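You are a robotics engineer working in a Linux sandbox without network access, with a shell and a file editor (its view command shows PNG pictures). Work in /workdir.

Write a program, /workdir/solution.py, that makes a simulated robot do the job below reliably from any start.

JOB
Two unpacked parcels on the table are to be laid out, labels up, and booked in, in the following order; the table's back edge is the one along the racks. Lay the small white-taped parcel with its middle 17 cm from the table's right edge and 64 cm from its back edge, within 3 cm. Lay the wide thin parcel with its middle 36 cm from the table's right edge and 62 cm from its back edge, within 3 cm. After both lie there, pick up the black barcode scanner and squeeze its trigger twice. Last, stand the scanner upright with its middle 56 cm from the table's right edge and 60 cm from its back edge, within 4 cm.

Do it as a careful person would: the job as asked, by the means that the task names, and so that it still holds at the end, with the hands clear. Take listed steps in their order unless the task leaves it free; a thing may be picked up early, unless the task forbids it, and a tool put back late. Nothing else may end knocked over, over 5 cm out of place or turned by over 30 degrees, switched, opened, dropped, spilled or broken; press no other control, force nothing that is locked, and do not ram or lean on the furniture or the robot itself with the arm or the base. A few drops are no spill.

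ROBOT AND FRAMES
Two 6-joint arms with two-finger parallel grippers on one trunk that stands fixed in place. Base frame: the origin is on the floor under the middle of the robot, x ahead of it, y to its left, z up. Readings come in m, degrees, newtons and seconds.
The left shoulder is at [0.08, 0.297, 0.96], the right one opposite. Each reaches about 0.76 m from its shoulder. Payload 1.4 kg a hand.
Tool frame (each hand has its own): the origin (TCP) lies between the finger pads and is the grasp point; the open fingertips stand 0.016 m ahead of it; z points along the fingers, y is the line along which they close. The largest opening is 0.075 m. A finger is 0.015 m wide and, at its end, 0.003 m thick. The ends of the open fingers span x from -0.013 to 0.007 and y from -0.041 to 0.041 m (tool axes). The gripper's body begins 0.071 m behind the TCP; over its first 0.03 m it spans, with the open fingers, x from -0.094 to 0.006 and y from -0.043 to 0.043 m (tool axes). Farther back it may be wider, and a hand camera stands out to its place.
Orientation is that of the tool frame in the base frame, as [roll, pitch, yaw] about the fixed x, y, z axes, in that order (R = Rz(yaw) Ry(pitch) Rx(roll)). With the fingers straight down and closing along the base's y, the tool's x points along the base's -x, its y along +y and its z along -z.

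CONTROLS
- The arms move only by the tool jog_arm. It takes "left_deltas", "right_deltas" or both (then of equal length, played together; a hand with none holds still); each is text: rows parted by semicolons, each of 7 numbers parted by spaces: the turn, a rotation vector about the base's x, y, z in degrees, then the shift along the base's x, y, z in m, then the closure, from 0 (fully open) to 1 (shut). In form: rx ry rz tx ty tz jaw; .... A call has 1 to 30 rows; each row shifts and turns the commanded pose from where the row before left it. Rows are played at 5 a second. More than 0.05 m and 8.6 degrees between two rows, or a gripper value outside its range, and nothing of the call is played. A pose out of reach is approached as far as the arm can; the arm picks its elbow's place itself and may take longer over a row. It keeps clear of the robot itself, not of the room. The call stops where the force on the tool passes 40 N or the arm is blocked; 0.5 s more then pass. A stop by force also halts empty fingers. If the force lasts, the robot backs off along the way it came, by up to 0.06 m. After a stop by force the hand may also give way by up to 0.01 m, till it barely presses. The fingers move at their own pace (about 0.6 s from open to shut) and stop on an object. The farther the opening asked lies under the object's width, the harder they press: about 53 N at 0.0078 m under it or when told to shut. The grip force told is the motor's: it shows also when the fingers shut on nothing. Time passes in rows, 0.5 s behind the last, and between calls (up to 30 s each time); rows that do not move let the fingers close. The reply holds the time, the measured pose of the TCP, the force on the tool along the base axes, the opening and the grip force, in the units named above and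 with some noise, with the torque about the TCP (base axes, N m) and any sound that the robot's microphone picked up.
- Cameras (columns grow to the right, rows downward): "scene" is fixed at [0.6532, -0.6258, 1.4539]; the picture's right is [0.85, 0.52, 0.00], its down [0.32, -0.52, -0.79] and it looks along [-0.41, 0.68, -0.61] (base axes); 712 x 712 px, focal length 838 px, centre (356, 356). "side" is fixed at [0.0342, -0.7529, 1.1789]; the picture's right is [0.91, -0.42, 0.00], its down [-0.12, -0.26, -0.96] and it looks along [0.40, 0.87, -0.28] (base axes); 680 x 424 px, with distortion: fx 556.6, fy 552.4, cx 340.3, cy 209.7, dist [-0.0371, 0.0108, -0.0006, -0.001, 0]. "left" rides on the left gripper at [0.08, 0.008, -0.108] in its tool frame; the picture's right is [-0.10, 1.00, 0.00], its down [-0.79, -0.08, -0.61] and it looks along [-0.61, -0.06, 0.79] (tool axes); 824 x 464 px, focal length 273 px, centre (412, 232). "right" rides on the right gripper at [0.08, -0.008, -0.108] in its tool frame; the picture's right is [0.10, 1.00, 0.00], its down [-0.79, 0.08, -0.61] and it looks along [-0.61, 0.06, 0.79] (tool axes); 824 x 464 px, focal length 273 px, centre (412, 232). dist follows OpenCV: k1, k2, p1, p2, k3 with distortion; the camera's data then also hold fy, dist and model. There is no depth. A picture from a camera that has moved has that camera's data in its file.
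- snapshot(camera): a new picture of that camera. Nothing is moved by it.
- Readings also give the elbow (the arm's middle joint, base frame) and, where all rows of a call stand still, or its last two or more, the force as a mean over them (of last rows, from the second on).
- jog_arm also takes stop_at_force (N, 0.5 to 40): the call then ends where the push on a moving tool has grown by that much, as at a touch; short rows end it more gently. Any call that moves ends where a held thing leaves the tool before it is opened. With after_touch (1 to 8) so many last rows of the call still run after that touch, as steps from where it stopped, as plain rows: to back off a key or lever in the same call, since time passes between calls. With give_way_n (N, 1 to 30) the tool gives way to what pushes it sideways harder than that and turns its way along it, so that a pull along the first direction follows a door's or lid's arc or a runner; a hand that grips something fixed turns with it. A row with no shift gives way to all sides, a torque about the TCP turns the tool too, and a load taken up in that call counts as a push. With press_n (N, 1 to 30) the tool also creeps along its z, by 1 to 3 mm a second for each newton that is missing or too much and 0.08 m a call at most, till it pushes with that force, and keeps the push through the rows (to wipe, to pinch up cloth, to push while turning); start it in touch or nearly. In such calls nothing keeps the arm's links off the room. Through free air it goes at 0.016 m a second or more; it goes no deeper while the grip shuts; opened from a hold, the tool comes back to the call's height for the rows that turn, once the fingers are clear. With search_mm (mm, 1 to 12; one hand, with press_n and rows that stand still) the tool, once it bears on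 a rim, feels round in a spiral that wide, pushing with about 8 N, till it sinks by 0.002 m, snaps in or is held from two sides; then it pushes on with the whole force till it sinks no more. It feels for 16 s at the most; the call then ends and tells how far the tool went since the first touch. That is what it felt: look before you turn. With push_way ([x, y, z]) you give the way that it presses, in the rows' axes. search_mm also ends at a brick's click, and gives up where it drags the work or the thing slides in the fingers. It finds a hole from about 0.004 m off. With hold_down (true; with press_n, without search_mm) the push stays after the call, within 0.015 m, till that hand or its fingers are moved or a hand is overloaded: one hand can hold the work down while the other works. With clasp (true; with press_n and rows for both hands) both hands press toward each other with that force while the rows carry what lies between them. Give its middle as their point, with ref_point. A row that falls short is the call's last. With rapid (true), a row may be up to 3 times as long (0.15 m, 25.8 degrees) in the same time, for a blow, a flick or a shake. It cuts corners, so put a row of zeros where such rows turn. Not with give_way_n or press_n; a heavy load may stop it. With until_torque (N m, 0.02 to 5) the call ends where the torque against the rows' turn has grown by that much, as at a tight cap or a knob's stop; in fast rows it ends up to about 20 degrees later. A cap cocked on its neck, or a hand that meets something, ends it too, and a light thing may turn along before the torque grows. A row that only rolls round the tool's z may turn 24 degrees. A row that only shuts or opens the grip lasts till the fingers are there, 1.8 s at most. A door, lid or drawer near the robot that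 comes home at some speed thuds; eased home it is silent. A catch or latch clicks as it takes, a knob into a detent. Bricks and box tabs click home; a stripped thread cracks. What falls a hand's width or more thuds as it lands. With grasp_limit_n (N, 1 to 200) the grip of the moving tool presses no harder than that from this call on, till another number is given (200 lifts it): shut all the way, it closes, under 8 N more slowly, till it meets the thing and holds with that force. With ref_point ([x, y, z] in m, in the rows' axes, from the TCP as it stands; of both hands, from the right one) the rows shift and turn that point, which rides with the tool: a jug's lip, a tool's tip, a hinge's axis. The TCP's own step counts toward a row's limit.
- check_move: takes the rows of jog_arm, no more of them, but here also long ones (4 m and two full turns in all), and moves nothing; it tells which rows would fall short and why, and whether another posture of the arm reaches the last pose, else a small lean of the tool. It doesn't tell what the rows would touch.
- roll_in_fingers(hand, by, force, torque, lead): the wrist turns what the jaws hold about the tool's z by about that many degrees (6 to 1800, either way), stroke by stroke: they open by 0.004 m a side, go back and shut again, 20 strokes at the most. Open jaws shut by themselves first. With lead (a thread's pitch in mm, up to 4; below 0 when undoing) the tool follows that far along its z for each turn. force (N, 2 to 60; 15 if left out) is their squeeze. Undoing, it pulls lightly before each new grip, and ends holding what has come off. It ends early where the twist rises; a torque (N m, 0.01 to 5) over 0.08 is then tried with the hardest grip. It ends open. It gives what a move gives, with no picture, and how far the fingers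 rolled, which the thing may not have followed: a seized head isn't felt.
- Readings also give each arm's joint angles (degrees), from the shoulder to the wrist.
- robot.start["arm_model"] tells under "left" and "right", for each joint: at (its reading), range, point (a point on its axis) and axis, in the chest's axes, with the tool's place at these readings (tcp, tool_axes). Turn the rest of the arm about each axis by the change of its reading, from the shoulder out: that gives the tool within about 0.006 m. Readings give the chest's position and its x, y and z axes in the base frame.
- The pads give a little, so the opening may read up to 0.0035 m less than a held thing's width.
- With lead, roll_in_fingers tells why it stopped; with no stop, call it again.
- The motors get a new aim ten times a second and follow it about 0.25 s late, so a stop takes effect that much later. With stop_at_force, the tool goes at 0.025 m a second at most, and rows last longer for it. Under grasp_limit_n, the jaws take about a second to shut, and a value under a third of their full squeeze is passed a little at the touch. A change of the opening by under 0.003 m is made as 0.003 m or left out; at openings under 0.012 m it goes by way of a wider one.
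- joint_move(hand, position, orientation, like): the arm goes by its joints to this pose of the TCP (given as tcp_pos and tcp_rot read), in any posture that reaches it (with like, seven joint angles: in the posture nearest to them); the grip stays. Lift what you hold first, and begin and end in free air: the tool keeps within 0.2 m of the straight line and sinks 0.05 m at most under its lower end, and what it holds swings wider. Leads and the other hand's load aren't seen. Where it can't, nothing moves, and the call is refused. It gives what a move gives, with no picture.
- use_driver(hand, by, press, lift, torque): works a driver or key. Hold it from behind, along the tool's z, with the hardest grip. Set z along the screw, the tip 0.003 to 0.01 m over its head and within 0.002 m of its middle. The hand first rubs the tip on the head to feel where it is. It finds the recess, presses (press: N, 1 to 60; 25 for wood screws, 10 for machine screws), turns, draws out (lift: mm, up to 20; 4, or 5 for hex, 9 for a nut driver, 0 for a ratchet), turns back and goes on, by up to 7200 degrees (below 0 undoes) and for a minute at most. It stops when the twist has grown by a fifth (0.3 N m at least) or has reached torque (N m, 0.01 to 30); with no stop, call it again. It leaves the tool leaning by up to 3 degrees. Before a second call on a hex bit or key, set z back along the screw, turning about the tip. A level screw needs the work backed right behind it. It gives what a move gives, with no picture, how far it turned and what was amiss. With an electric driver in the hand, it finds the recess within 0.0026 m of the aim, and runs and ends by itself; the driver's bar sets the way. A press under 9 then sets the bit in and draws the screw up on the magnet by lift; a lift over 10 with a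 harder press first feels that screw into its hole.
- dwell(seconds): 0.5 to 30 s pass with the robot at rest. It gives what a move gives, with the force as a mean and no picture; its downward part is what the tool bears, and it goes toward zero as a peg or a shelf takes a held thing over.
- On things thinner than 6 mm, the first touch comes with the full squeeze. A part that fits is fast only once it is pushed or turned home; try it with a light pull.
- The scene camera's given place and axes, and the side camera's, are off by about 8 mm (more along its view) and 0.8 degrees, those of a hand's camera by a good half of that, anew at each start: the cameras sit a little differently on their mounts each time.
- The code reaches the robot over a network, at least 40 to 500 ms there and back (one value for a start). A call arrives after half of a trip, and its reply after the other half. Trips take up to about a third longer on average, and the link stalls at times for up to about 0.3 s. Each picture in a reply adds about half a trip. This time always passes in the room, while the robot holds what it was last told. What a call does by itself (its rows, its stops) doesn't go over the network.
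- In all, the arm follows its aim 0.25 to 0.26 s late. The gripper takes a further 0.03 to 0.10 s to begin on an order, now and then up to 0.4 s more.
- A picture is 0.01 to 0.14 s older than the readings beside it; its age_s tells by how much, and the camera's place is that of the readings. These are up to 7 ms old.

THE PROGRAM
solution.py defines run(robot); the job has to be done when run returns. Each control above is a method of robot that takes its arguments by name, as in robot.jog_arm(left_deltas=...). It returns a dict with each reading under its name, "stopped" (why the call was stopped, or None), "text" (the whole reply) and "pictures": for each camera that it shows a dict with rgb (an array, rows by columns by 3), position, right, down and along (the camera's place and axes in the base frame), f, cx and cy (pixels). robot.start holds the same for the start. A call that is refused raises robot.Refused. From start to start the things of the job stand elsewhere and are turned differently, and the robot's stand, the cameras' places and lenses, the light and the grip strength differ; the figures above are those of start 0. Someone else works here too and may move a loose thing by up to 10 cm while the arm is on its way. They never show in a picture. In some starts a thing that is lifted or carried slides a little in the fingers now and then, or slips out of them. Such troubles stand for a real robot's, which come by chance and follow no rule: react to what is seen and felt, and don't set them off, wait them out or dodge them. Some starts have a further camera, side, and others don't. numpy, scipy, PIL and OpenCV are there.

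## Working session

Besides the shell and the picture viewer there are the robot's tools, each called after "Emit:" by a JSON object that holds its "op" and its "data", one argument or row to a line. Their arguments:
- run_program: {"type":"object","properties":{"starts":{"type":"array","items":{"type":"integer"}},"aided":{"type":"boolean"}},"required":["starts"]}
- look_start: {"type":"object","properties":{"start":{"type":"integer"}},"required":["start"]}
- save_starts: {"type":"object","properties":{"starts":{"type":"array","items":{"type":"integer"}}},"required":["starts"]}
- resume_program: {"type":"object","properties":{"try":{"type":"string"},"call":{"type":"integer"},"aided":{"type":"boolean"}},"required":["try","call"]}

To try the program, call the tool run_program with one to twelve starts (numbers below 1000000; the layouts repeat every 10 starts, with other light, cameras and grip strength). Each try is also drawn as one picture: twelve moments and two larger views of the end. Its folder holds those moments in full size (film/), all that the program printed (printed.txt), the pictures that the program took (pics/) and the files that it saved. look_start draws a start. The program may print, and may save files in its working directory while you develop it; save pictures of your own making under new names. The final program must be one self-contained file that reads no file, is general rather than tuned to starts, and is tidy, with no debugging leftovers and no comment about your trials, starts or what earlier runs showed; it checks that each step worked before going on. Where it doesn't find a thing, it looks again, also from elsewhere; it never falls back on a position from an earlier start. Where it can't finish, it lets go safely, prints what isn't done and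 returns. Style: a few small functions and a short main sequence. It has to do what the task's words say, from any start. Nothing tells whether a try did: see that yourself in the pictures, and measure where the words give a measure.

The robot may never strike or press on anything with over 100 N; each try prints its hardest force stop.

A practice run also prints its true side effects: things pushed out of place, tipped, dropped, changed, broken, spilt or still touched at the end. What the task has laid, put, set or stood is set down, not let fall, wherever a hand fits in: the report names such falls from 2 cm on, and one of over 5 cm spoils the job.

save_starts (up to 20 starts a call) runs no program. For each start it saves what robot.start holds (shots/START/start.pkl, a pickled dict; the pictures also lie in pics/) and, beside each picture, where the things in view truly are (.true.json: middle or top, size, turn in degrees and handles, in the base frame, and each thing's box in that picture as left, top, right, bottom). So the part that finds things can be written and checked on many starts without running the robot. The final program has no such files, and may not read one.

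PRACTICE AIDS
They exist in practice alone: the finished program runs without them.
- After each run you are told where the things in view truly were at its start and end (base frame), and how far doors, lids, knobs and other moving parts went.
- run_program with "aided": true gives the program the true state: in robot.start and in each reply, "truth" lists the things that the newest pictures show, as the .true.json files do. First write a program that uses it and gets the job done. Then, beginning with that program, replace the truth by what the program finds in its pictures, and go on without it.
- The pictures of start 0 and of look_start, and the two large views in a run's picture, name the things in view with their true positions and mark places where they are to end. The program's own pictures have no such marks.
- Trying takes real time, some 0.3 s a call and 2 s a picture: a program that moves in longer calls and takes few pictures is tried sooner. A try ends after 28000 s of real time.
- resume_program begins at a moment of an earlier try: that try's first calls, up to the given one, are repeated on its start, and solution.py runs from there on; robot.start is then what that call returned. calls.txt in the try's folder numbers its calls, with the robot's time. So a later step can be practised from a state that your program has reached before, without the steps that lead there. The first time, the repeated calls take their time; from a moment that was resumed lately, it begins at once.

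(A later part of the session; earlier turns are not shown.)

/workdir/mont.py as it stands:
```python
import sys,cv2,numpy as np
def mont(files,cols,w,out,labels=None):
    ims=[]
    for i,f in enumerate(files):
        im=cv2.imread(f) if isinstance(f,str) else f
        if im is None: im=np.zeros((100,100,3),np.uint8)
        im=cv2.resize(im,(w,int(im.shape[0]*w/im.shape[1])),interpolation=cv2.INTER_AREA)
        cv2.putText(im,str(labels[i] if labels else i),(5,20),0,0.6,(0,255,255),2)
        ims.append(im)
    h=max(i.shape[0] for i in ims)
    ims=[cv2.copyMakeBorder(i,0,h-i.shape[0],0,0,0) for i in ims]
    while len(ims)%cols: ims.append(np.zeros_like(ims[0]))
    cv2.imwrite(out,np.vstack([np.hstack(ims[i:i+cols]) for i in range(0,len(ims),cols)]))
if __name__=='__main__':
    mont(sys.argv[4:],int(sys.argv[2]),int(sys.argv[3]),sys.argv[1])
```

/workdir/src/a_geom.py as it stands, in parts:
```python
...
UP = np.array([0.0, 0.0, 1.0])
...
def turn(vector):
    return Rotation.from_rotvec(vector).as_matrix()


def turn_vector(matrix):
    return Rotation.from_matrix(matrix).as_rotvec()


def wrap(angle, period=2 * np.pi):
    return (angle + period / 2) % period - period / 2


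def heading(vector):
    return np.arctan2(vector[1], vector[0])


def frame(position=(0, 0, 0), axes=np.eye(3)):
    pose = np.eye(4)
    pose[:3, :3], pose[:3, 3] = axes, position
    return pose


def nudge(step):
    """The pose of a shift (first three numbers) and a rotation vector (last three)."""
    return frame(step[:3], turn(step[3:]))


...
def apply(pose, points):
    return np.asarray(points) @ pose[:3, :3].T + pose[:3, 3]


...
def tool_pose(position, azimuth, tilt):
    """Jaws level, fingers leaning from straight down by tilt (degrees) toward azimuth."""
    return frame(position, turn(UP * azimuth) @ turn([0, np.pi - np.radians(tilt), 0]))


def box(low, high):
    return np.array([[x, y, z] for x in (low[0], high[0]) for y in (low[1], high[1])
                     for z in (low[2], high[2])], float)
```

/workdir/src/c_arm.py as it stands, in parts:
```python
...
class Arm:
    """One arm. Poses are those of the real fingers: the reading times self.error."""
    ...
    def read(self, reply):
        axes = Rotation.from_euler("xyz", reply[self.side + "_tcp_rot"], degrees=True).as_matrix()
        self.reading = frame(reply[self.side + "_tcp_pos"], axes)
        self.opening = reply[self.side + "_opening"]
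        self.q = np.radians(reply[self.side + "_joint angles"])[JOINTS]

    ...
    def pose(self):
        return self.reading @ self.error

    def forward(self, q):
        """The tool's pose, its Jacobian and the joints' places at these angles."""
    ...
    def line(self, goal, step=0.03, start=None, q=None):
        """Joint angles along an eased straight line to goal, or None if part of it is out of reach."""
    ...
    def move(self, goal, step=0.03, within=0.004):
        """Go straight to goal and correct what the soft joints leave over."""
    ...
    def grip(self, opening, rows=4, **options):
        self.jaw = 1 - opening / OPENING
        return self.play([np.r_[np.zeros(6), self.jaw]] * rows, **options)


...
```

Emit:
{"op": "run_program", "data": {
  "starts": [3],
  "aided": true
}}

```text
start 3: the program ran to its end; ended at 48 s after 42 calls; force stops 0; side effects: none; picture: runs/009_start3/film.png
truly, at the start (base frame, m): slim white-taped parcel middle [0.548, -0.072, 0.777], turned 0.0 degrees; sorting table middle [0.774, 0.22, 0.375], turned -90.0 degrees; thin flat parcel middle [0.46, 0.068, 0.772], turned 0.0 degrees; barcode scanner middle [0.555, 0.222, 0.846], turned -178.0 degrees; barcode scanner trigger middle [0.554, 0.255, 0.875], turned to -0.0 degrees (shut 0.0, open 12.0)
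truly, at the end (base frame, m): slim white-taped parcel middle [0.548, -0.072, 0.777], turned 0.0 degrees; sorting table middle [0.774, 0.22, 0.375], turned -90.0 degrees; thin flat parcel middle [0.46, 0.068, 0.772], turned 0.0 degrees; barcode scanner middle [0.556, 0.223, 0.846], turned -176.0 degrees; barcode scanner trigger middle [0.554, 0.256, 0.875], turned to -0.0 degrees (shut 0.0, open 12.0); woven sack middle [0.886, 0.252, 1.113]
truly, parts that move: barcode scanner trigger turns from 0 (shut) to 12 (open) degrees: -0 at the start, -0 to -0 on the way, -0 at the end
rigger', 'centre': [0.554, 0.255, 0.875], 'handles': [[0.553, 0.264, 0.87]], 'moves': 'turns', 'axis': [-1.0, -0.04, 0.0], 'pivot': [0.554, 0.25, 0.894], 'now': -0.0, 'shut_open': [0.0, 12.0]}
90 [False, False, False, False]
86 [False, False, False, True]
82 [False, True, True, True]
78 [True, True, True, True]
84 0.04 [0.5138 0.237  0.8623] -> [0.555, 0.222, 0.846] -178.0 0 open 0.0749 trig -0.0
84 0.03 [0.5246 0.2355 0.8635] -> [0.555, 0.222, 0.846] -178.0 0 open 0.0749 trig -0.0
84 0.022 [0.5334 0.2354 0.863 ] -> [0.555, 0.222, 0.846] -178.0 0 open 0.0749 trig -0.0
84 0.015 [0.5381 0.2365 0.8616] -> [0.555, 0.222, 0.846] -178.0 0 open 0.0749 trig -0.0
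84 0.008 [0.5464 0.2375 0.8646] -> [0.555, 0.222, 0.846] -178.0 0 open 0.0749 trig -0.0
84 0 [0.5549 0.2378 0.8642] -> [0.555, 0.222, 0.846] -178.0 0 open 0.0749 trig -0.0
F 2 2.8 [0.5548 0.2379 0.8635] -> [0.555, 0.221, 0.846] -177.0 0 open 0.0726 trig -0.0
[]
F 3 3.0 [0.5549 0.2379 0.8635] -> [0.555, 0.221, 0.846] -177.0 0 open 0.0726 trig -0.0
[]
F 4 2.7 [0.555  0.2379 0.8635] -> [0.555, 0.221, 0.846] -177.0 0 open 0.0726 trig -0.0
[]
F 6 8.2 [0.556  0.2372 0.8643] -> [0.556, 0.222, 0.848] -176.0 1 open 0.0698 trig -0.0
[]
F 9 8.7 [0.556  0.2372 0.8643] -> [0.556, 0.222, 0.848] -176.0 1 open 0.0698 trig -0.0
[]
F 13 8.5 [0.5561 0.2372 0.8643] -> [0.556, 0.222, 0.848] -176.0 1 open 0.0698 trig -0.0
[]
F 20 17.8 [0.5561 0.2372 0.8643] -> [0.556, 0.222, 0.848] -176.0 1 open 0.0698 trig -0.0
[]
F 30 29.9 [0.5562 0.2372 0.8643] -> [0.557, 0.222, 0.848] -176.0 1 open 0.0698 trig -0.0
[]
open [0.5563 0.2374 0.8642] -> [0.556, 0.223, 0.846] -176.0 0 open 0.0749 trig -0.0
time: 47.7
left_tcp_pos: [0.5563, 0.2374, 0.8642]
left_tcp_rot: [-121.3, 84.2, -118.1]
left_contact_force: [-1.5, -0.3, 1.2]
left_mean force: [-1.92, 0.06, 1.99]
left_wrist_torque: [-0.09, -0.04, -0.02]
left_opening: 0.0749
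left_grasp_force: 0.1
left_joint angles: [11.5, 40.2, 0.0, 136.3, -83.4, 104.5, 5.8]
left_elbow: [0.2468, 0.2621, 1.1619]
right_tcp_pos: [0.1503, -0.5518, 0.9999]
right_tcp_rot: [-179.9, 10.1, 122.7]
right_contact_force: [0.4, 1.3, -1.1]
right_mean force: [-0.49, 1.85, -0.78]
right_wrist_torque: [-0.01, 0.04, -0.04]
right_opening: 0.0749
right_grasp_force: 0.0
right_joint angles: [-69.6, -0.6, 0.0, 99.8, 70.9, 87.9, -12.1]
right_elbow: [0.0663, -0.316, 1.224]
left joints allow a turn about the tool's z of: [90.0, -50.0]
chest position: [0.0001, -0.0001, 0.9601]
chest axes: [[1.0, 0.0, 0.0], [0.0, 1.0, 0.0], [0.0, 0.0, 1.0]]
```

```bash
cd /workdir; cat runs/009_start3/printed.txt; ls runs/009_start3/pics | grep png | tr '\n' ' '
```

```text
{'name': 'barcode scanner', 'centre': [0.555, 0.222, 0.846], 'size': [0.066, 0.115, 0.193], 'yaw': -178.0, 'tilt': 0, 'foot_top_z': [0.75, 0.943], 'handles': [[0.555, 0.219, 0.825]]} {'name': 'barcode scanner trigger', 'centre': [0.554, 0.255, 0.875], 'handles': [[0.553, 0.264, 0.87]], 'moves': 'turns', 'axis': [-1.0, -0.04, 0.0], 'pivot': [0.554, 0.25, 0.894], 'now': -0.0, 'shut_open': [0.0, 12.0]}
90 [False, False, False, False]
86 [False, False, False, True]
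82 [False, True, True, True]
78 [True, True, True, True]
84 0.04 [0.5138 0.237  0.8623] -> [0.555, 0.222, 0.846] -178.0 0 open 0.0749 trig -0.0
84 0.03 [0.5246 0.2355 0.8635] -> [0.555, 0.222, 0.846] -178.0 0 open 0.0749 trig -0.0
84 0.022 [0.5334 0.2354 0.863 ] -> [0.555, 0.222, 0.846] -178.0 0 open 0.0749 trig -0.0
84 0.015 [0.5381 0.2365 0.8616] -> [0.555, 0.222, 0.846] -178.0 0 open 0.0749 trig -0.0
84 0.008 [0.5464 0.2375 0.8646] -> [0.555, 0.222, 0.846] -178.0 0 open 0.0749 trig -0.0
84 0 [0.5549 0.2378 0.8642] -> [0.555, 0.222, 0.846] -178.0 0 open 0.0749 trig -0.0
F 2 2.8 [0.5548 0.2379 0.8635] -> [0.555, 0.221, 0.846] -177.0 0 open 0.0726 trig -0.0
[]
F 3 3.0 [0.5549 0.2379 0.8635] -> [0.555, 0.221, 0.846] -177.0 0 open 0.0726 trig -0.0
[]
F 4 2.7 [0.555  0.2379 0.8635] -> [0.555, 0.221, 0.846] -177.0 0 open 0.0726 trig -0.0
[]
F 6 8.2 [0.556  0.2372 0.8643] -> [0.556, 0.222, 0.848] -176.0 1 open 0.0698 trig -0.0
[]
F 9 8.7 [0.556  0.2372 0.8643] -> [0.556, 0.222, 0.848] -176.0 1 open 0.0698 trig -0.0
[]
F 13 8.5 [0.5561 0.2372 0.8643] -> [0.556, 0.222, 0.848] -176.0 1 open 0.0698 trig -0.0
[]
F 20 17.8 [0.5561 0.2372 0.8643] -> [0.556, 0.222, 0.848] -176.0 1 open 0.0698 trig -0.0
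[]
F 30 29.9 [0.5562 0.2372 0.8643] -> [0.557, 0.222, 0.848] -176.0 1 open 0.0698 trig -0.0
[]
open [0.5563 0.2374 0.8642] -> [0.556, 0.223, 0.846] -176.0 0 open 0.0749 trig -0.0
time: 47.7
left_tcp_pos: [0.5563, 0.2374, 0.8642]
left_tcp_rot: [-121.3, 84.2, -118.1]
left_contact_force: [-1.5, -0.3, 1.2]
left_mean force: [-1.92, 0.06, 1.99]
left_wrist_torque: [-0.09, -0.04, -0.02]
left_opening: 0.0749
left_grasp_force: 0.1
left_joint angles: [11.5, 40.2, 0.0, 136.3, -83.4, 104.5, 5.8]
left_elbow: [0.2468, 0.2621, 1.1619]
right_tcp_pos: [0.1503, -0.5518, 0.9999]
right_tcp_rot: [-179.9, 10.1, 122.7]
right_contact_force: [0.4, 1.3, -1.1]
right_mean force: [-0.49, 1.85, -0.78]
right_wrist_torque: [-0.01, 0.04, -0.04]
right_opening: 0.0749
right_grasp_force: 0.0
right_joint angles: [-69.6, -0.6, 0.0, 99.8, 70.9, 87.9, -12.1]
right_elbow: [0.0663, -0.316, 1.224]
left joints allow a turn about the tool's z of: [90.0, -50.0]
chest position: [0.0001, -0.0001, 0.9601]
chest axes: [[1.0, 0.0, 0.0], [0.0, 1.0, 0.0], [0.0, 0.0, 1.0]]
000_left.png 000_right.png 000_scene.png 000_side.png 003_scene.png 008_left.png 009_side.png 012_left.png 015_left.png 017_left.png 019_left.png 021_left.png 024_left.png 025_side.png 026_scene.png 028_left.png 031_left.png 033_left.png 036_left.png 038_left.png 041_left.png 043_left.png 046_left.png 047_side.png 048_scene.png 050_left.png 
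```

```bash
cd /workdir; P=runs/009_start3/pics; python3 - <<'E'
import cv2,sys
sys.path.insert(0,'.')
from mont import mont
P='runs/009_start3/pics/'
a=cv2.imread(P+'025_side.png');b=cv2.imread(P+'047_side.png');c=cv2.imread(P+'048_scene.png');d=cv2.imread(P+'046_left.png')
import numpy as np
g=lambda x:(255*(x/255.)**0.55).astype('uint8')
cv2.imwrite('view/a.png',np.vstack([np.hstack([cv2.resize(g(b[130:350,230:500]),(810,660),interpolation=cv2.INTER_CUBIC),cv2.resize(g(c[130:430,380:712]),(730,660),interpolation=cv2.INTER_CUBIC)]),cv2.resize(g(d),(1540,867))]))
E
```

```text
(no output)
```

View /workdir/view/a.png

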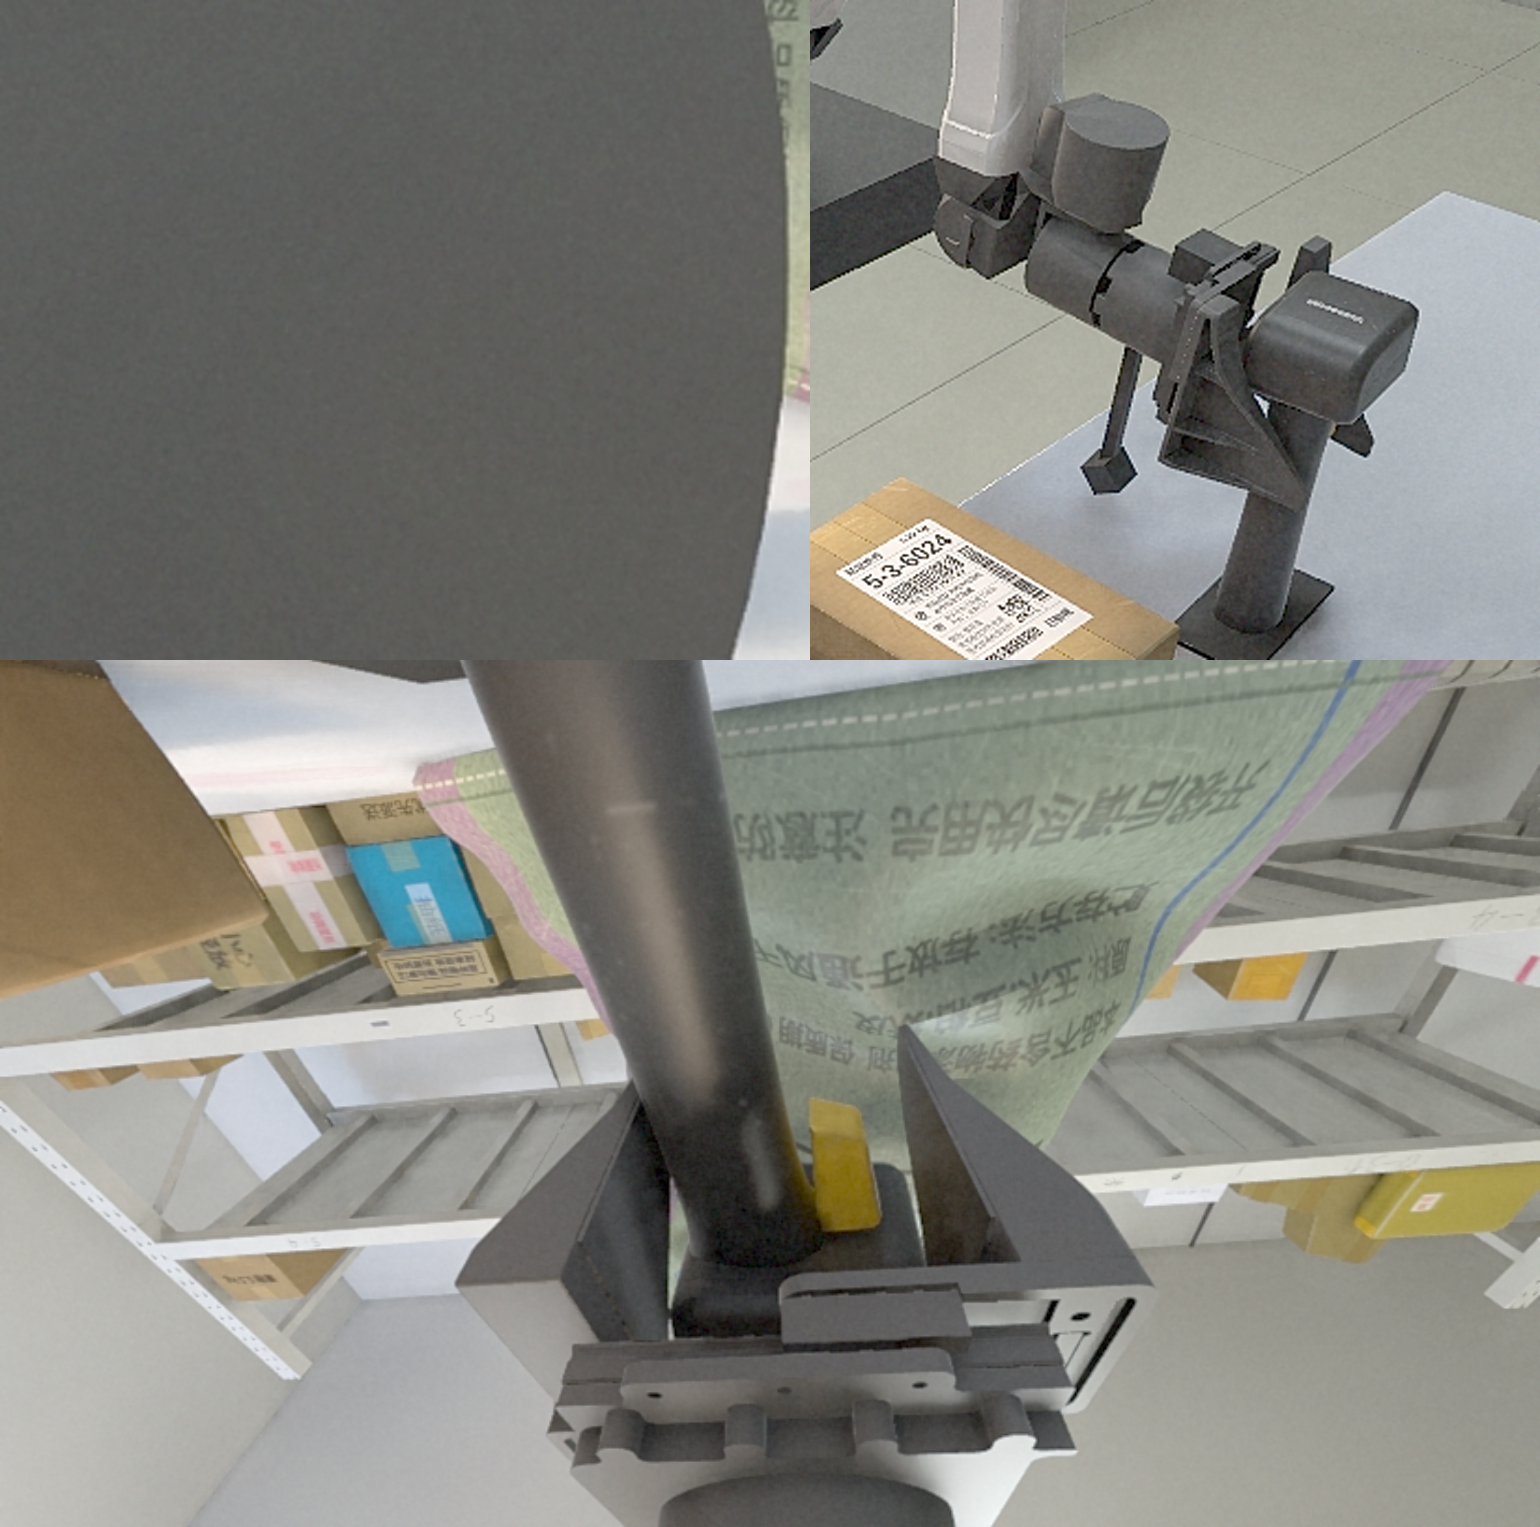

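```bash
cd /workdir; cat > exp6.py <<'E'

import pickle
np.set_printoptions(precision=4,suppress=True,linewidth=200)
def run(robot):
    L=Arm(robot,'left');Rr=Arm(robot,'right');T={};log=[]
    L.error=nudge(np.r_[0,0,0,np.radians([0.8,2.6,4.6])])
    def look(c='scene'):
        rep=robot.snapshot(camera=c);T.update({o['name']:o for o in rep['truth']});log.append((c,rep['pictures'][c],L.reading,Rr.reading,L.opening,Rr.opening));return rep
    # right hand side-on, face-on and end-on to the scene camera
    p=robot.start['pictures']['scene'];al,ri,dn=[np.array(p[k]) for k in('along','right','down')]
    c=np.array(p['position'])+0.5*al+0.02*dn
    L.move(tool_pose([0.28,0.48,1.0],0.6,10))
    for R in (np.c_[np.cross(al,ri),al,ri],np.c_[np.cross(-al,ri),-al,ri],np.c_[np.cross(al,dn),al,dn],np.c_[np.cross(-al,dn),-al,dn],np.c_[al,np.cross(ri,al),ri],np.c_[al,np.cross(dn,al),dn]):
        R=turn(turn_vector(R));g=frame(c+0.06*R[:,2],R);path=Rr.line(g)
        print(g[:3,3],path is not None)
        if path is not None: Rr.move(g);look();Rr.grip(0);look();Rr.grip(0.075)
    pickle.dump(log,open('log.pkl','wb'))
    Rr.move(tool_pose([0.3,-0.3,1.0],0,10))
    look()
    def show(n,a,name):
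        look('left');o=T[name];print(n,a.pose[:3,3],'->',o['centre'],o['yaw'],o['tilt'],'open',a.opening,'trig',T['barcode scanner trigger'].get('now'))
    name='barcode scanner';c0=np.array(T[name]['centre']);face=np.radians(T[name]['yaw']-90);f=np.array([np.cos(face),np.sin(face),0])
    az=face-np.pi/2;u=np.array([np.cos(az),np.sin(az),0])
    c=c0+0.015*f;c[2]=0.86
    L.move(tool_pose(c-0.09*u+[0,0,0.08],az,60));L.move(tool_pose(c-0.06*u,az,78),within=0.002)
    for h,back in((0.11,0.012),(0.103,0.012),(0.096,0.012),(0.096,0.004),(0.089,0.004),(0.089,-0.004)):
        c[2]=0.75+h
        L.move(tool_pose(c-back*u,az,83),0.01,0.002)
        rep=L.grip(0.0,8,grasp_limit_n=6);show(f'{h} {back} F {rep["left_grasp_force"]}',L,name)
        if L.opening<0.066:
            for F in(10,15,20,30):
                rep=L.grip(0.0,6,grasp_limit_n=F);show(f'   F {F} {rep["left_grasp_force"]}',L,name);print([l for l in rep['text'].splitlines() if ':' not in l or 'sound' in l])
            look()
        L.grip(0.075,5,grasp_limit_n=200)
E
cat src/a_geom.py src/c_arm.py exp6.py > solution.py
```

```text
(no output)
```

Emit:
{"op": "run_program", "data": {
  "starts": [3],
  "aided": true
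}}

```text
start 3: the program ran to its end; ended at 139 s after 91 calls; force stops 3, the hardest at 45 N; side effects: none; picture: runs/010_start3/film.png
truly, at the start (base frame, m): slim white-taped parcel middle [0.548, -0.072, 0.777], turned 0.0 degrees; sorting table middle [0.774, 0.22, 0.375], turned -90.0 degrees; thin flat parcel middle [0.46, 0.068, 0.772], turned 0.0 degrees; barcode scanner middle [0.555, 0.222, 0.846], turned -178.0 degrees; barcode scanner trigger middle [0.554, 0.255, 0.875], turned to -0.0 degrees (shut 0.0, open 12.0)
truly, at the end (base frame, m): slim white-taped parcel middle [0.548, -0.072, 0.777], turned 0.0 degrees; sorting table middle [0.774, 0.22, 0.375], turned -90.0 degrees; thin flat parcel middle [0.46, 0.068, 0.772], turned 0.0 degrees; barcode scanner middle [0.598, 0.219, 0.846], turned -126.0 degrees; barcode scanner trigger middle [0.571, 0.239, 0.875], turned to -0.0 degrees (shut 0.0, open 12.0); woven sack middle [0.886, 0.252, 1.113]
truly, parts that move: barcode scanner trigger turns from 0 (shut) to 12 (open) degrees: -0 at the start, -0 to 12 on the way, -0 at the end
3, 0.859] -158.0 17 open 0.0419 trig 12.0
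[]
   F 20 17.5 [0.5453 0.2323 0.8601] -> [0.556, 0.233, 0.859] -157.0 18 open 0.0416 trig 12.0
[]
   F 30 28.7 [0.5453 0.2322 0.8601] -> [0.556, 0.233, 0.859] -157.0 17 open 0.0413 trig 12.0
[]
0.096 0.012 F 6.5 [0.5437 0.236  0.8503] -> [0.56, 0.234, 0.852] -143.0 7 open 0.0426 trig 12.0
   F 10 6.2 [0.5437 0.236  0.8504] -> [0.56, 0.234, 0.852] -143.0 7 open 0.0422 trig 12.0
[]
   F 15 15.9 [0.5441 0.2359 0.8508] -> [0.561, 0.236, 0.855] -144.0 11 open 0.0365 trig 12.0
[]
   F 20 17.7 [0.544  0.2356 0.851 ] -> [0.561, 0.236, 0.855] -144.0 11 open 0.0365 trig 12.0
[]
   F 30 29.1 [0.544  0.2356 0.851 ] -> [0.561, 0.236, 0.855] -144.0 11 open 0.0362 trig 12.0
[]
0.096 0.004 F 2.5 [0.5511 0.2339 0.8487] -> [0.573, 0.232, 0.85] -142.0 4 open 0.0461 trig 8.7
   F 10 12.0 [0.5515 0.2323 0.8509] -> [0.574, 0.234, 0.853] -140.0 8 open 0.0358 trig 11.9
[]
   F 15 11.9 [0.5516 0.2324 0.8509] -> [0.574, 0.234, 0.853] -140.0 8 open 0.0358 trig 11.9
[]
   F 20 17.2 [0.5516 0.2325 0.8509] -> [0.574, 0.234, 0.853] -140.0 8 open 0.0358 trig 12.0
[]
   F 30 29.0 [0.5516 0.2323 0.8509] -> [0.574, 0.234, 0.853] -140.0 8 open 0.0355 trig 12.0
[]
SHORT left [0.5505 0.2369 0.839 ] stopped in row 2 (left hand): the force on the tool passed its limit at 44 N (the readings are from after the stop); the commanded pose is now the measured one []
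0.089 0.004 F 21.8 [0.5511 0.2347 0.8525] -> [0.597, 0.22, 0.846] -127.0 0 open 0.0 trig -0.0
   F 10 21.7 [0.5511 0.2347 0.8525] -> [0.597, 0.22, 0.846] -127.0 0 open 0.0 trig -0.0
[]
   F 15 21.5 [0.5511 0.2347 0.8525] -> [0.597, 0.22, 0.846] -127.0 0 open 0.0 trig -0.0
[]
   F 20 21.4 [0.5511 0.2347 0.8525] -> [0.597, 0.22, 0.846] -127.0 0 open 0.0 trig -0.0
[]
   F 30 21.7 [0.5511 0.2347 0.8525] -> [0.597, 0.22, 0.846] -127.0 0 open 0.0 trig -0.0
[]
SHORT left [0.5585 0.2371 0.839 ] stopped in row 2 (left hand): the force on the tool passed its limit at 45 N (the readings are from after the stop); the commanded pose is now the measured one []
0.089 -0.004 F 0.2 [0.5552 0.2346 0.849 ] -> [0.598, 0.219, 0.846] -126.0 0 open 0.0 trig -0.0
   F 10 0.0 [0.5552 0.2346 0.849 ] -> [0.598, 0.219, 0.846] -126.0 0 open 0.0 trig -0.0
[]
   F 15 0.0 [0.5552 0.2346 0.849 ] -> [0.598, 0.219, 0.846] -126.0 0 open 0.0 trig -0.0
[]
   F 20 0.1 [0.5552 0.2346 0.849 ] -> [0.598, 0.219, 0.846] -126.0 0 open 0.0 trig -0.0
[]
   F 30 0.0 [0.5552 0.2346 0.8491] -> [0.598, 0.219, 0.846] -126.0 0 open 0.0 trig -0.0
[]
```

```bash
cd /workdir; cat runs/010_start3/printed.txt; ls runs/010_start3/ runs/010_start3/pics | grep -v json | tr '\n' ' '
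```

```text
[ 0.637  -0.1784  1.0421] True
[ 0.637  -0.1784  1.0421] False
[ 0.619  -0.2454  0.9932] False
[ 0.619  -0.2454  0.9932] False
[ 0.637  -0.1784  1.0421] True
[ 0.619  -0.2454  0.9932] False
0.11 0.012 F 4.2 [0.5446 0.236  0.8629] -> [0.556, 0.224, 0.849] -175.0 3 open 0.0666 trig -0.0
0.103 0.012 F 18.6 [0.5448 0.2334 0.8598] -> [0.556, 0.233, 0.859] -158.0 16 open 0.0451 trig 12.0
   F 10 10.9 [0.5452 0.232  0.8601] -> [0.556, 0.233, 0.859] -158.0 17 open 0.0419 trig 12.0
[]
   F 15 9.9 [0.5452 0.232  0.8601] -> [0.556, 0.233, 0.859] -158.0 17 open 0.0419 trig 12.0
[]
   F 20 17.5 [0.5453 0.2323 0.8601] -> [0.556, 0.233, 0.859] -157.0 18 open 0.0416 trig 12.0
[]
   F 30 28.7 [0.5453 0.2322 0.8601] -> [0.556, 0.233, 0.859] -157.0 17 open 0.0413 trig 12.0
[]
0.096 0.012 F 6.5 [0.5437 0.236  0.8503] -> [0.56, 0.234, 0.852] -143.0 7 open 0.0426 trig 12.0
   F 10 6.2 [0.5437 0.236  0.8504] -> [0.56, 0.234, 0.852] -143.0 7 open 0.0422 trig 12.0
[]
   F 15 15.9 [0.5441 0.2359 0.8508] -> [0.561, 0.236, 0.855] -144.0 11 open 0.0365 trig 12.0
[]
   F 20 17.7 [0.544  0.2356 0.851 ] -> [0.561, 0.236, 0.855] -144.0 11 open 0.0365 trig 12.0
[]
   F 30 29.1 [0.544  0.2356 0.851 ] -> [0.561, 0.236, 0.855] -144.0 11 open 0.0362 trig 12.0
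[]
0.096 0.004 F 2.5 [0.5511 0.2339 0.8487] -> [0.573, 0.232, 0.85] -142.0 4 open 0.0461 trig 8.7
   F 10 12.0 [0.5515 0.2323 0.8509] -> [0.574, 0.234, 0.853] -140.0 8 open 0.0358 trig 11.9
[]
   F 15 11.9 [0.5516 0.2324 0.8509] -> [0.574, 0.234, 0.853] -140.0 8 open 0.0358 trig 11.9
[]
   F 20 17.2 [0.5516 0.2325 0.8509] -> [0.574, 0.234, 0.853] -140.0 8 open 0.0358 trig 12.0
[]
   F 30 29.0 [0.5516 0.2323 0.8509] -> [0.574, 0.234, 0.853] -140.0 8 open 0.0355 trig 12.0
[]
SHORT left [0.5505 0.2369 0.839 ] stopped in row 2 (left hand): the force on the tool passed its limit at 44 N (the readings are from after the stop); the commanded pose is now the measured one []
0.089 0.004 F 21.8 [0.5511 0.2347 0.8525] -> [0.597, 0.22, 0.846] -127.0 0 open 0.0 trig -0.0
   F 10 21.7 [0.5511 0.2347 0.8525] -> [0.597, 0.22, 0.846] -127.0 0 open 0.0 trig -0.0
[]
   F 15 21.5 [0.5511 0.2347 0.8525] -> [0.597, 0.22, 0.846] -127.0 0 open 0.0 trig -0.0
[]
   F 20 21.4 [0.5511 0.2347 0.8525] -> [0.597, 0.22, 0.846] -127.0 0 open 0.0 trig -0.0
[]
   F 30 21.7 [0.5511 0.2347 0.8525] -> [0.597, 0.22, 0.846] -127.0 0 open 0.0 trig -0.0
[]
SHORT left [0.5585 0.2371 0.839 ] stopped in row 2 (left hand): the force on the tool passed its limit at 45 N (the readings are from after the stop); the commanded pose is now the measured one []
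0.089 -0.004 F 0.2 [0.5552 0.2346 0.849 ] -> [0.598, 0.219, 0.846] -126.0 0 open 0.0 trig -0.0
   F 10 0.0 [0.5552 0.2346 0.849 ] -> [0.598, 0.219, 0.846] -126.0 0 open 0.0 trig -0.0
[]
   F 15 0.0 [0.5552 0.2346 0.849 ] -> [0.598, 0.219, 0.846] -126.0 0 open 0.0 trig -0.0
[]
   F 20 0.1 [0.5552 0.2346 0.849 ] -> [0.598, 0.219, 0.846] -126.0 0 open 0.0 trig -0.0
[]
   F 30 0.0 [0.5552 0.2346 0.8491] -> [0.598, 0.219, 0.846] -126.0 0 open 0.0 trig -0.0
[]
runs/010_start3/: calls.txt film film.png log.pkl pics printed.txt solution.py  runs/010_start3/pics: 000_left.png 000_right.png 000_scene.png 000_side.png 004_scene.png 006_scene.png 010_scene.png 012_scene.png 016_scene.png 023_left.png 028_left.png 030_left.png 032_left.png 035_left.png 037_left.png 038_scene.png 043_left.png 045_left.png 047_left.png 050_left.png 052_left.png 053_scene.png 061_left.png 064_left.png 066_left.png 068_left.png 071_left.png 072_scene.png 081_left.png 083_left.png 085_left.png 088_left.png 090_left.png 091_scene.png 097_left.png 099_left.png 101_left.png 104_left.png 106_left.png 107_scene.png 
```

```bash
cd /workdir; python3 - <<'E'
import cv2,pickle,numpy as np
exec(open('src/a_geom.py').read())
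log=pickle.load(open('runs/010_start3/log.pkl','rb'))
outs=[]
for i,(plane) in zip((0,1,2,3),('xz','xz','yz','yz')):
    c,p,Lr,Rr,lo,ro=log[i]
    C=frame(p['position'],np.c_[p['right'],p['down'],p['along']])
    s=0.0004
    a=np.arange(-0.14,0.13,s);z=np.arange(-0.26,0.05,s)
    A,Z=np.meshgrid(a,z,indexing='ij')
    P=np.stack([A,0*A,Z],-1) if plane=='xz' else np.stack([0*A,A,Z],-1)
    Q=apply(np.linalg.inv(C)@Rr,P.reshape(-1,3)).reshape(P.shape)
    u=(Q[...,0]/Q[...,2]*p['f']+p['cx']-.5).astype('f4');v=(Q[...,1]/Q[...,2]*p['f']+p['cy']-.5).astype('f4')
    im=cv2.remap((255*(p['rgb']/255.)**0.55).astype('uint8')[...,::-1].copy(),u,v,cv2.INTER_CUBIC)
    for g in np.arange(-0.14,0.13,0.02):
        r=int(round((g+0.14)/s));im[r,::3]=(0,255,255) if abs(g)>1e-6 else (0,0,255);cv2.putText(im,f'{g:.2f}',(2,r-2),0,0.4,(0,255,255))
    for g in np.arange(-0.26,0.05,0.02):
        r=int(round((g+0.26)/s));im[::3,r]=(0,255,255) if abs(g)>1e-6 else (0,0,255);cv2.putText(im,f'{g:.2f}',(r+2,670),0,0.4,(0,255,255))
    outs.append(im)
cv2.imwrite('view/a.png',np.vstack([np.hstack(outs[:2]),np.hstack(outs[2:])]))
E
```

```text
(no output)
```

View /workdir/view/a.png

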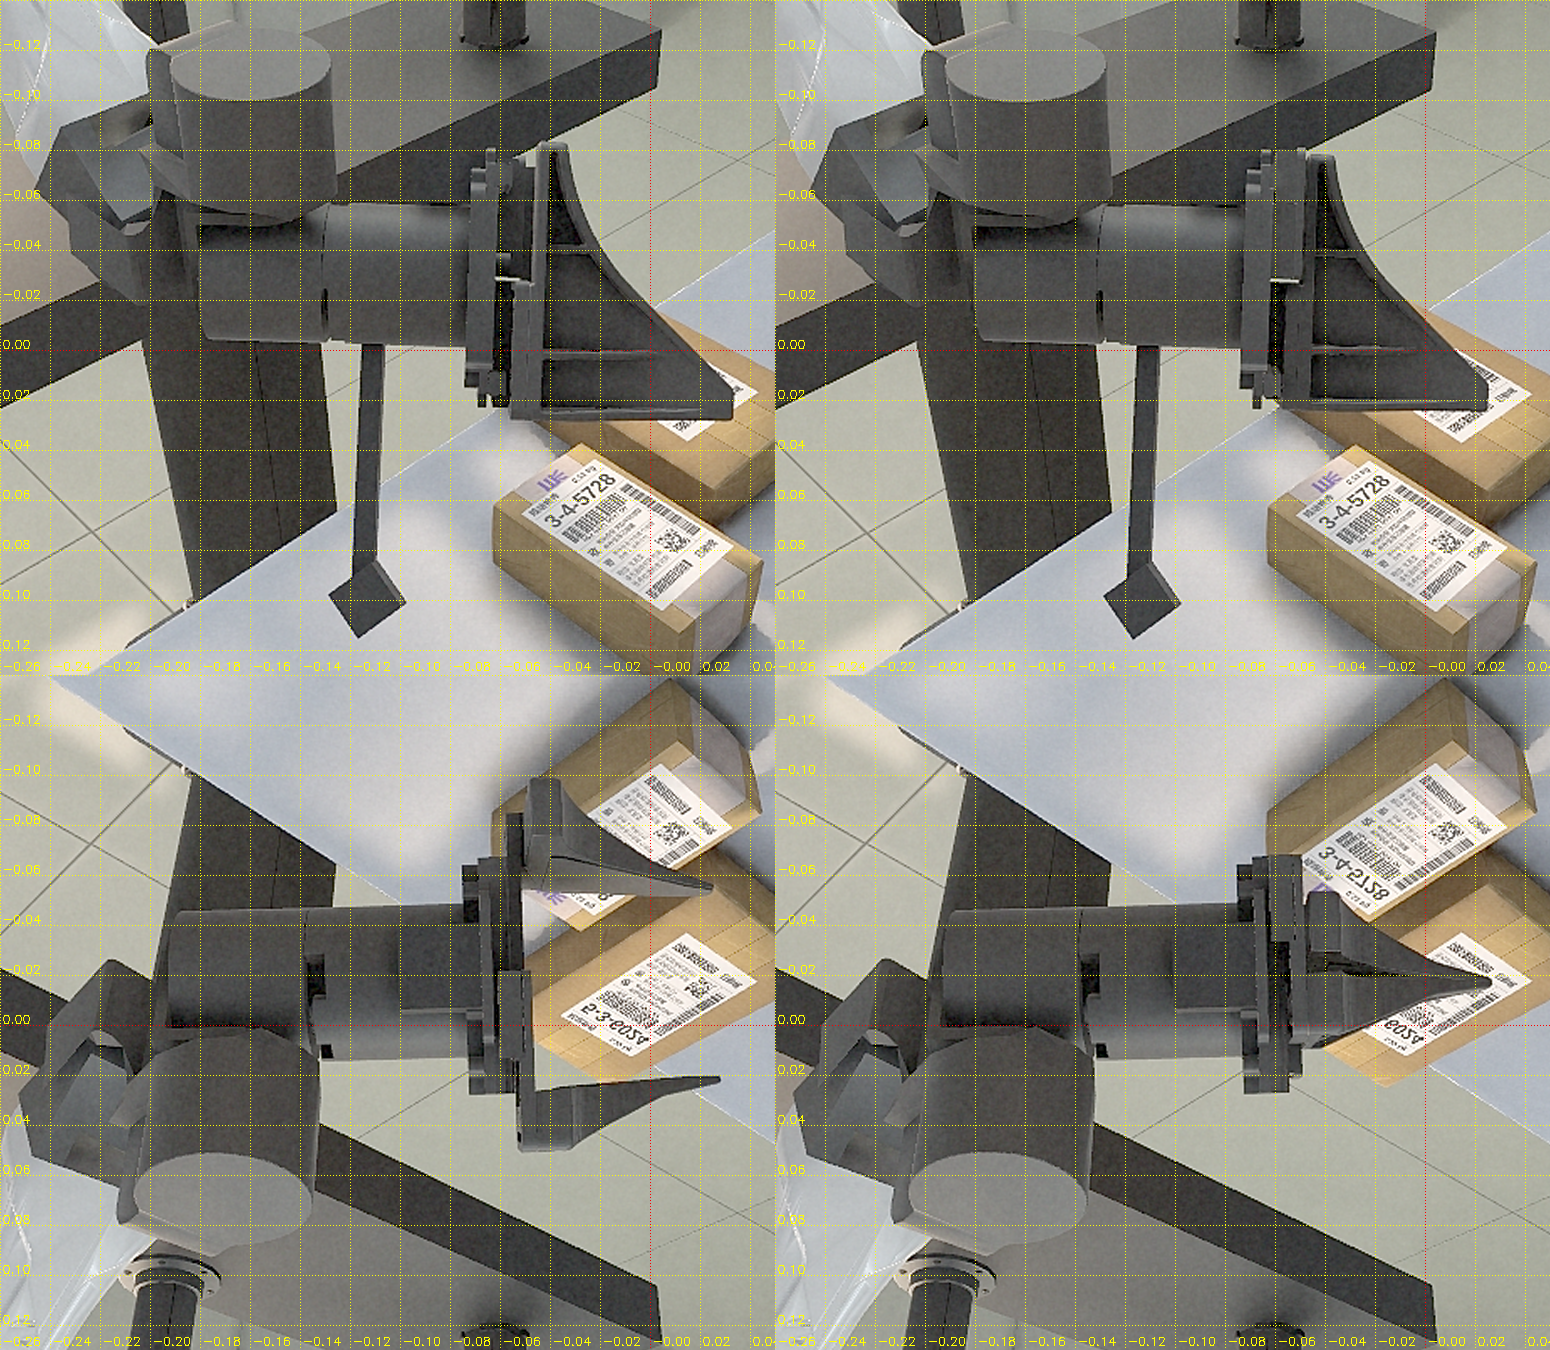

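```bash
cd /workdir; cat > off.py <<'E'
import pickle,numpy as np
np.set_printoptions(precision=4,suppress=True,linewidth=200)
class Fake:
    def __init__(s,n): s.start=pickle.load(open(f'/workdir/shots/{n}/start.pkl','rb'))
E
python3 - <<'E'
from off import *
exec(open('src/a_geom.py').read());exec(open('src/c_arm.py').read())
for n in(0,3):
  r=Fake(n)
  for side in('left','right'):
    a=Arm(r,side)
    q0=np.radians([0,0,90,0,90,0]);pose,J,places=a.forward(q0)
    print(side,np.degrees(a.zero));print(np.c_[places,J[3:].T]);print(pose)
E
```

```text
left [  8.95   3.82 100.25  76.75  90.44   8.98]
[[ 0.0602  0.3     0.919   0.      0.     -1.    ]
 [ 0.0802  0.3     0.9599  0.0002  1.      0.    ]
 [ 0.0801  0.2999  1.2239  0.0002  1.     -0.    ]
 [ 0.3252  0.2999  1.2839  0.0002  1.     -0.    ]
 [ 0.3992  0.2999  1.3235 -0.0001 -0.      1.    ]
 [ 0.4345  0.2999  1.284  -1.      0.0003 -0.0002]]
[[ 0.0002  0.0003  1.      0.5655]
 [-0.0001  1.     -0.0003  0.2999]
 [-1.     -0.0001  0.0002  1.2399]
 [ 0.      0.      0.      1.    ]]
right [-22.45   5.9   98.1   75.8   90.33 -22.34]
[[ 0.06   -0.3     0.919   0.      0.      1.    ]
 [ 0.08   -0.3     0.9599  0.0002  1.      0.    ]
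 [ 0.0801 -0.3     1.2239  0.0002  1.     -0.    ]
 [ 0.3251 -0.3     1.2838  0.0002  1.     -0.    ]
 [ 0.399  -0.3001  1.3233  0.     -0.     -1.    ]
 [ 0.4344 -0.3001  1.2839  1.     -0.0002  0.0001]]
[[ 0.0001  0.0002  1.      0.5653]
 [-0.0001  1.     -0.0002 -0.3001]
 [-1.     -0.0001  0.0001  1.2399]
 [ 0.      0.      0.      1.    ]]
left [30.52 14.77 82.33 82.51 89.54 30.24]
[[ 0.0602  0.2999  0.9192  0.      0.     -1.    ]
 [ 0.0802  0.2998  0.9601  0.0003  1.      0.    ]
 [ 0.0802  0.2998  1.2241  0.0003  1.      0.    ]
 [ 0.3251  0.2998  1.2841  0.0003  1.      0.    ]
 [ 0.3991  0.2998  1.3236  0.0001  0.0001  1.    ]
 [ 0.4345  0.2998  1.2841 -1.      0.0003  0.0001]]
[[-0.0001  0.0004  1.      0.5655]
 [ 0.      1.     -0.0004  0.2998]
 [-1.      0.     -0.0001  1.24  ]
 [ 0.      0.      0.      1.    ]]
right [30.47 14.44 87.46 77.71 89.56 30.42]
[[ 0.06   -0.3001  0.9192  0.      0.      1.    ]
 [ 0.08   -0.3     0.9601  0.0002  1.      0.    ]
 [ 0.0801 -0.3001  1.2242  0.0002  1.      0.    ]
 [ 0.3251 -0.3002  1.2841  0.0002  1.      0.    ]
 [ 0.3991 -0.3001  1.3235 -0.0001 -0.0001 -1.    ]
 [ 0.4344 -0.3002  1.2841  1.     -0.0001 -0.0001]]
[[-0.0001  0.0001  1.      0.5653]
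 [-0.0001  1.     -0.0001 -0.3002]
 [-1.     -0.0001 -0.0001  1.24  ]
 [ 0.      0.      0.      1.    ]]
```

```bash
cd /workdir; cat > kin2.py <<'E'
from off import *
exec(open('/workdir/src/a_geom.py').read())
LOW,HIGH=np.radians([[-140,-88,-65,-88,-88,-118],[140,118,85,88,88,118]])
HOME=np.array([[0,0,1],[0,1,0],[-1,0,0.]])
def ik(pose,side):
    w=apply(pose,[-0.044,0,-0.1663])-[0.06,0.3*side,0.96]
    swing=heading(w);c,s=np.cos(swing),np.sin(swing)
    m=np.array([[c,s,0],[-s,c,0],[0,0,1]])@pose[:3,:3]@HOME.T
    pitch=np.arctan2(-m[2,0],m[0,0])
    out,up=np.hypot(w[0],w[1])-0.02-0.074*np.cos(pitch),w[2]+0.074*np.sin(pitch)
    cb=(out**2+up**2-0.264**2-0.2522**2)/(2*0.264*0.2522)
    if abs(cb)>1: return None,-(np.hypot(out,up)-0.5162)*200-11
    b=np.arccos(cb);sh=np.arctan2(out,up)-np.arctan2(0.2522*np.sin(b),0.264+0.2522*cb)
    el=b-np.arctan2(0.245,0.06)
    q=np.array([swing,sh,el,wrap(pitch-sh-el),np.arcsin(m[1,0]),np.arctan2(-m[1,2],m[1,1])])
    return q,np.degrees(min((q-LOW).min(),(HIGH-q).min()))
def hand_pts(w=0.0375):
    P=[]
    for s in(-1,1):
        P+=[(0.007,s*w,0.016),(-0.003,s*w,0.016),(-0.094,s*(w+0.03),-0.047),(0.007,s*(w+0.033),-0.05)]
    return np.vstack([P,box([-0.095,-0.045,-0.08],[0.007,0.045,-0.058]),box([-0.075,-0.03,-0.2],[-0.014,0.03,-0.08]),box([0.068,-0.02,-0.136],[0.102,0.02,-0.104])])
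def head_grasp(t):
    # scanner frame; t>0 comes from behind, t<0 from the front
    return tool_pose([0.02,0,0.168],0 if t>=0 else np.pi,abs(t))
def pinch(side):
    z=np.array([0,side,0.]);x=UP;return frame([0.013,0.004*side,0.122],np.c_[x,np.cross(z,x),z])
SCAN=np.vstack([box([-0.057,-0.0275,0],[0.045,0.0275,0.003]),box([-0.018,-0.033,0.145],[0.057,0.033,0.191])])
E
cat > meet.py <<'E'
from kin2 import *
import sys
r=Fake(3).start
for side,s in(('left',1),('right',-1)):
    R=Rotation.from_euler('xyz',r[side+'_tcp_rot'],degrees=True).as_matrix();print(np.degrees(ik(frame(r[side+'_tcp_pos'],R),s)[0]),r[side+'_joint angles'])
rng=np.random.default_rng(0);H=hand_pts()
def score(v,t,side,tab):
    x,y,yaw,pit,rol,h=v
    R=Rotation.from_euler('xyz',[rol,pit,yaw],degrees=True).as_matrix()
    S=frame([0,0,0],R);S[:3,3]=[x,y,0]-apply(S,[0.01,0,0.12]);S[2,3]+=0.75+h-apply(S,SCAN)[:,2].min()
    Lp=S@head_grasp(t);Rp=S@pinch(side)
    m=min(ik(Lp,1)[1],ik(Rp,-1)[1],ik(Rp@frame([0,0,-0.07]),-1)[1])
    P=np.vstack([apply(Lp,H),apply(Rp,H),apply(Rp@frame([0,0,-0.07]),H),apply(S,SCAN)])
    floor=np.where(P[:,1]<tab[1]-0.277+0.065+0.04,0.805,0.75)
    cl=(P[:,2]-floor).min()
    ahead=(tab[0]-0.407+0.33-P[:,0].max())
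    lean=np.degrees(np.arccos(R[2,2]))
    cost=lean+10*max(0,10-m)+3000*max(0,0.03-cl)+3000*max(0,-ahead)+300*h+1000*max(0,tab[1]-0.1-y)+1000*max(0,tab[0]-0.407+0.14-x)+1000*max(0,0.03-h)
    return cost,m,cl,lean,Lp,Rp
from scipy.optimize import minimize
for tab in((0.674,0.27),(0.774,0.22)):
  for t in(-55,-30,-10,10,30,55):
    res=[]
    for side in(1,-1):
        V=np.c_[rng.uniform(.4,.55,800),rng.uniform(.1,.25,800),rng.uniform(-180,180,800),rng.uniform(-80,80,800),rng.uniform(-80,80,800),rng.uniform(.03,.1,800)]
        c=[score(v,t,side,tab)[0] for v in V]
        for i in np.argsort(c)[:2]:
            sc=np.array([.01,.01,10,10,10,.01])
            o=minimize(lambda u:score(V[i]+u*sc,t,side,tab)[0],np.zeros(6),method='Nelder-Mead',options=dict(maxfev=700,initial_simplex=np.vstack([np.zeros(6),np.eye(6)])));res.append((o.fun,side,V[i]+o.x*sc))
    f,side,v=min(res,key=lambda a:a[0]);c,m,cl,lean,Lp,Rp=score(v,t,side,tab)
    print(tab,t,side,v.round(2),f'cost {c:.0f} marg {m:.0f} cl {cl:.3f} lean {lean:.0f}',np.degrees(ik(Lp,1)[0]).round(),np.degrees(ik(Rp,-1)[0]).round(),flush=True)
E
time python3 meet.py
```

```text
[-30.5188  14.7609  -7.621   82.4717  -0.4681 -30.2199] [30.5, 14.8, 0.0, 82.3, 82.5, 89.5, 30.2]
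[30.4776 14.4044 -2.4988 77.7039  0.4664 30.4786] [30.5, 14.4, 0.0, 87.5, 77.7, 89.6, 30.4]
(0.674, 0.27) -55 1 [   0.51    0.18 -102.94  -60.53   14.66    0.08] cost 87 marg 10 cl 0.085 lean 62 [ -3.  35. -30.  78.  -6. -93.] [ 56.  67. -14. -66. -56. 108.]
(0.674, 0.27) -30 -1 [   0.43    0.2  -149.7    21.06   20.4     0.03] cost 38 marg 10 cl 0.030 lean 29 [-23. -14.  50.   4.  26. -43.] [ 38.  75. -51.  28.  66. 108.]
(0.674, 0.27) -10 -1 [   0.43    0.18 -150.08   16.5    19.47    0.03] cost 35 marg 10 cl 0.031 lean 25 [-16.  -2.  28.  32.   5. -43.] [ 37.  72. -45.  30.  68. 108.]
(0.674, 0.27) 10 1 [  0.44   0.17  28.37 -23.48 -16.77   0.03] cost 38 marg 10 cl 0.030 lean 29 [-19.   1.  23.  31.  12. -42.] [ 35.  72. -44.  22.  70. 108.]
(0.674, 0.27) 30 1 [  0.43   0.17  29.63 -20.31 -16.57   0.03] cost 35 marg 10 cl 0.030 lean 26 [-27.  -8.  38.  14.  30. -45.] [ 36.  71. -43.  24.  70. 108.]
(0.674, 0.27) 55 1 [  0.44   0.17  28.86 -21.83 -17.35   0.03] cost 37 marg 10 cl 0.030 lean 28 [-36.  -5.  57. -33.  53. -33.] [ 35.  72. -45.  25.  69. 108.]
(0.774, 0.22) -55 -1 [   0.51    0.14 -159.88   17.27   27.68    0.03] cost 41 marg 10 cl 0.030 lean 32 [-27.   7.  53. -43.  30. -36.] [ 30.  75. -55.  37.  58. 108.]
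(0.774, 0.22) -30 -1 [   0.53    0.12 -162.13   24.8    22.56    0.09] cost 59 marg 10 cl 0.065 lean 33 [-24.   5.  24.   4.  16. -34.] [ 27.  71. -55.  33.  62. 108.]
(0.774, 0.22) -10 -1 [   0.51    0.14 -159.95   16.79   26.62    0.04] cost 43 marg 10 cl 0.030 lean 31 [-14.  14.  12.  27.  -8. -35.] [ 30.  74. -54.  38.  59. 108.]
(0.774, 0.22) 10 1 [  0.52   0.12  18.59 -24.29 -21.47   0.06] cost 50 marg 10 cl 0.054 lean 32 [-18.  17.  -0.  34.   2. -33.] [ 27.  72. -54.  31.  64. 108.]
(0.774, 0.22) 30 1 [  0.51   0.18  20.25 -34.18 -29.05   0.05] cost 59 marg 10 cl 0.050 lean 44 [-14.  -3.  47. -24.   7. -28.] [ 34.  73. -55.  23.  52. 108.]
(0.774, 0.22) 55 1 [  0.52   0.13  19.56 -25.18 -19.91   0.04] cost 42 marg 10 cl 0.035 lean 32 [-31.  12.  45. -46.  39. -25.] [ 28.  75. -54.  27.  66. 108.]
real	0m12.882s
user	0m12.953s
sys	0m0.072s
```

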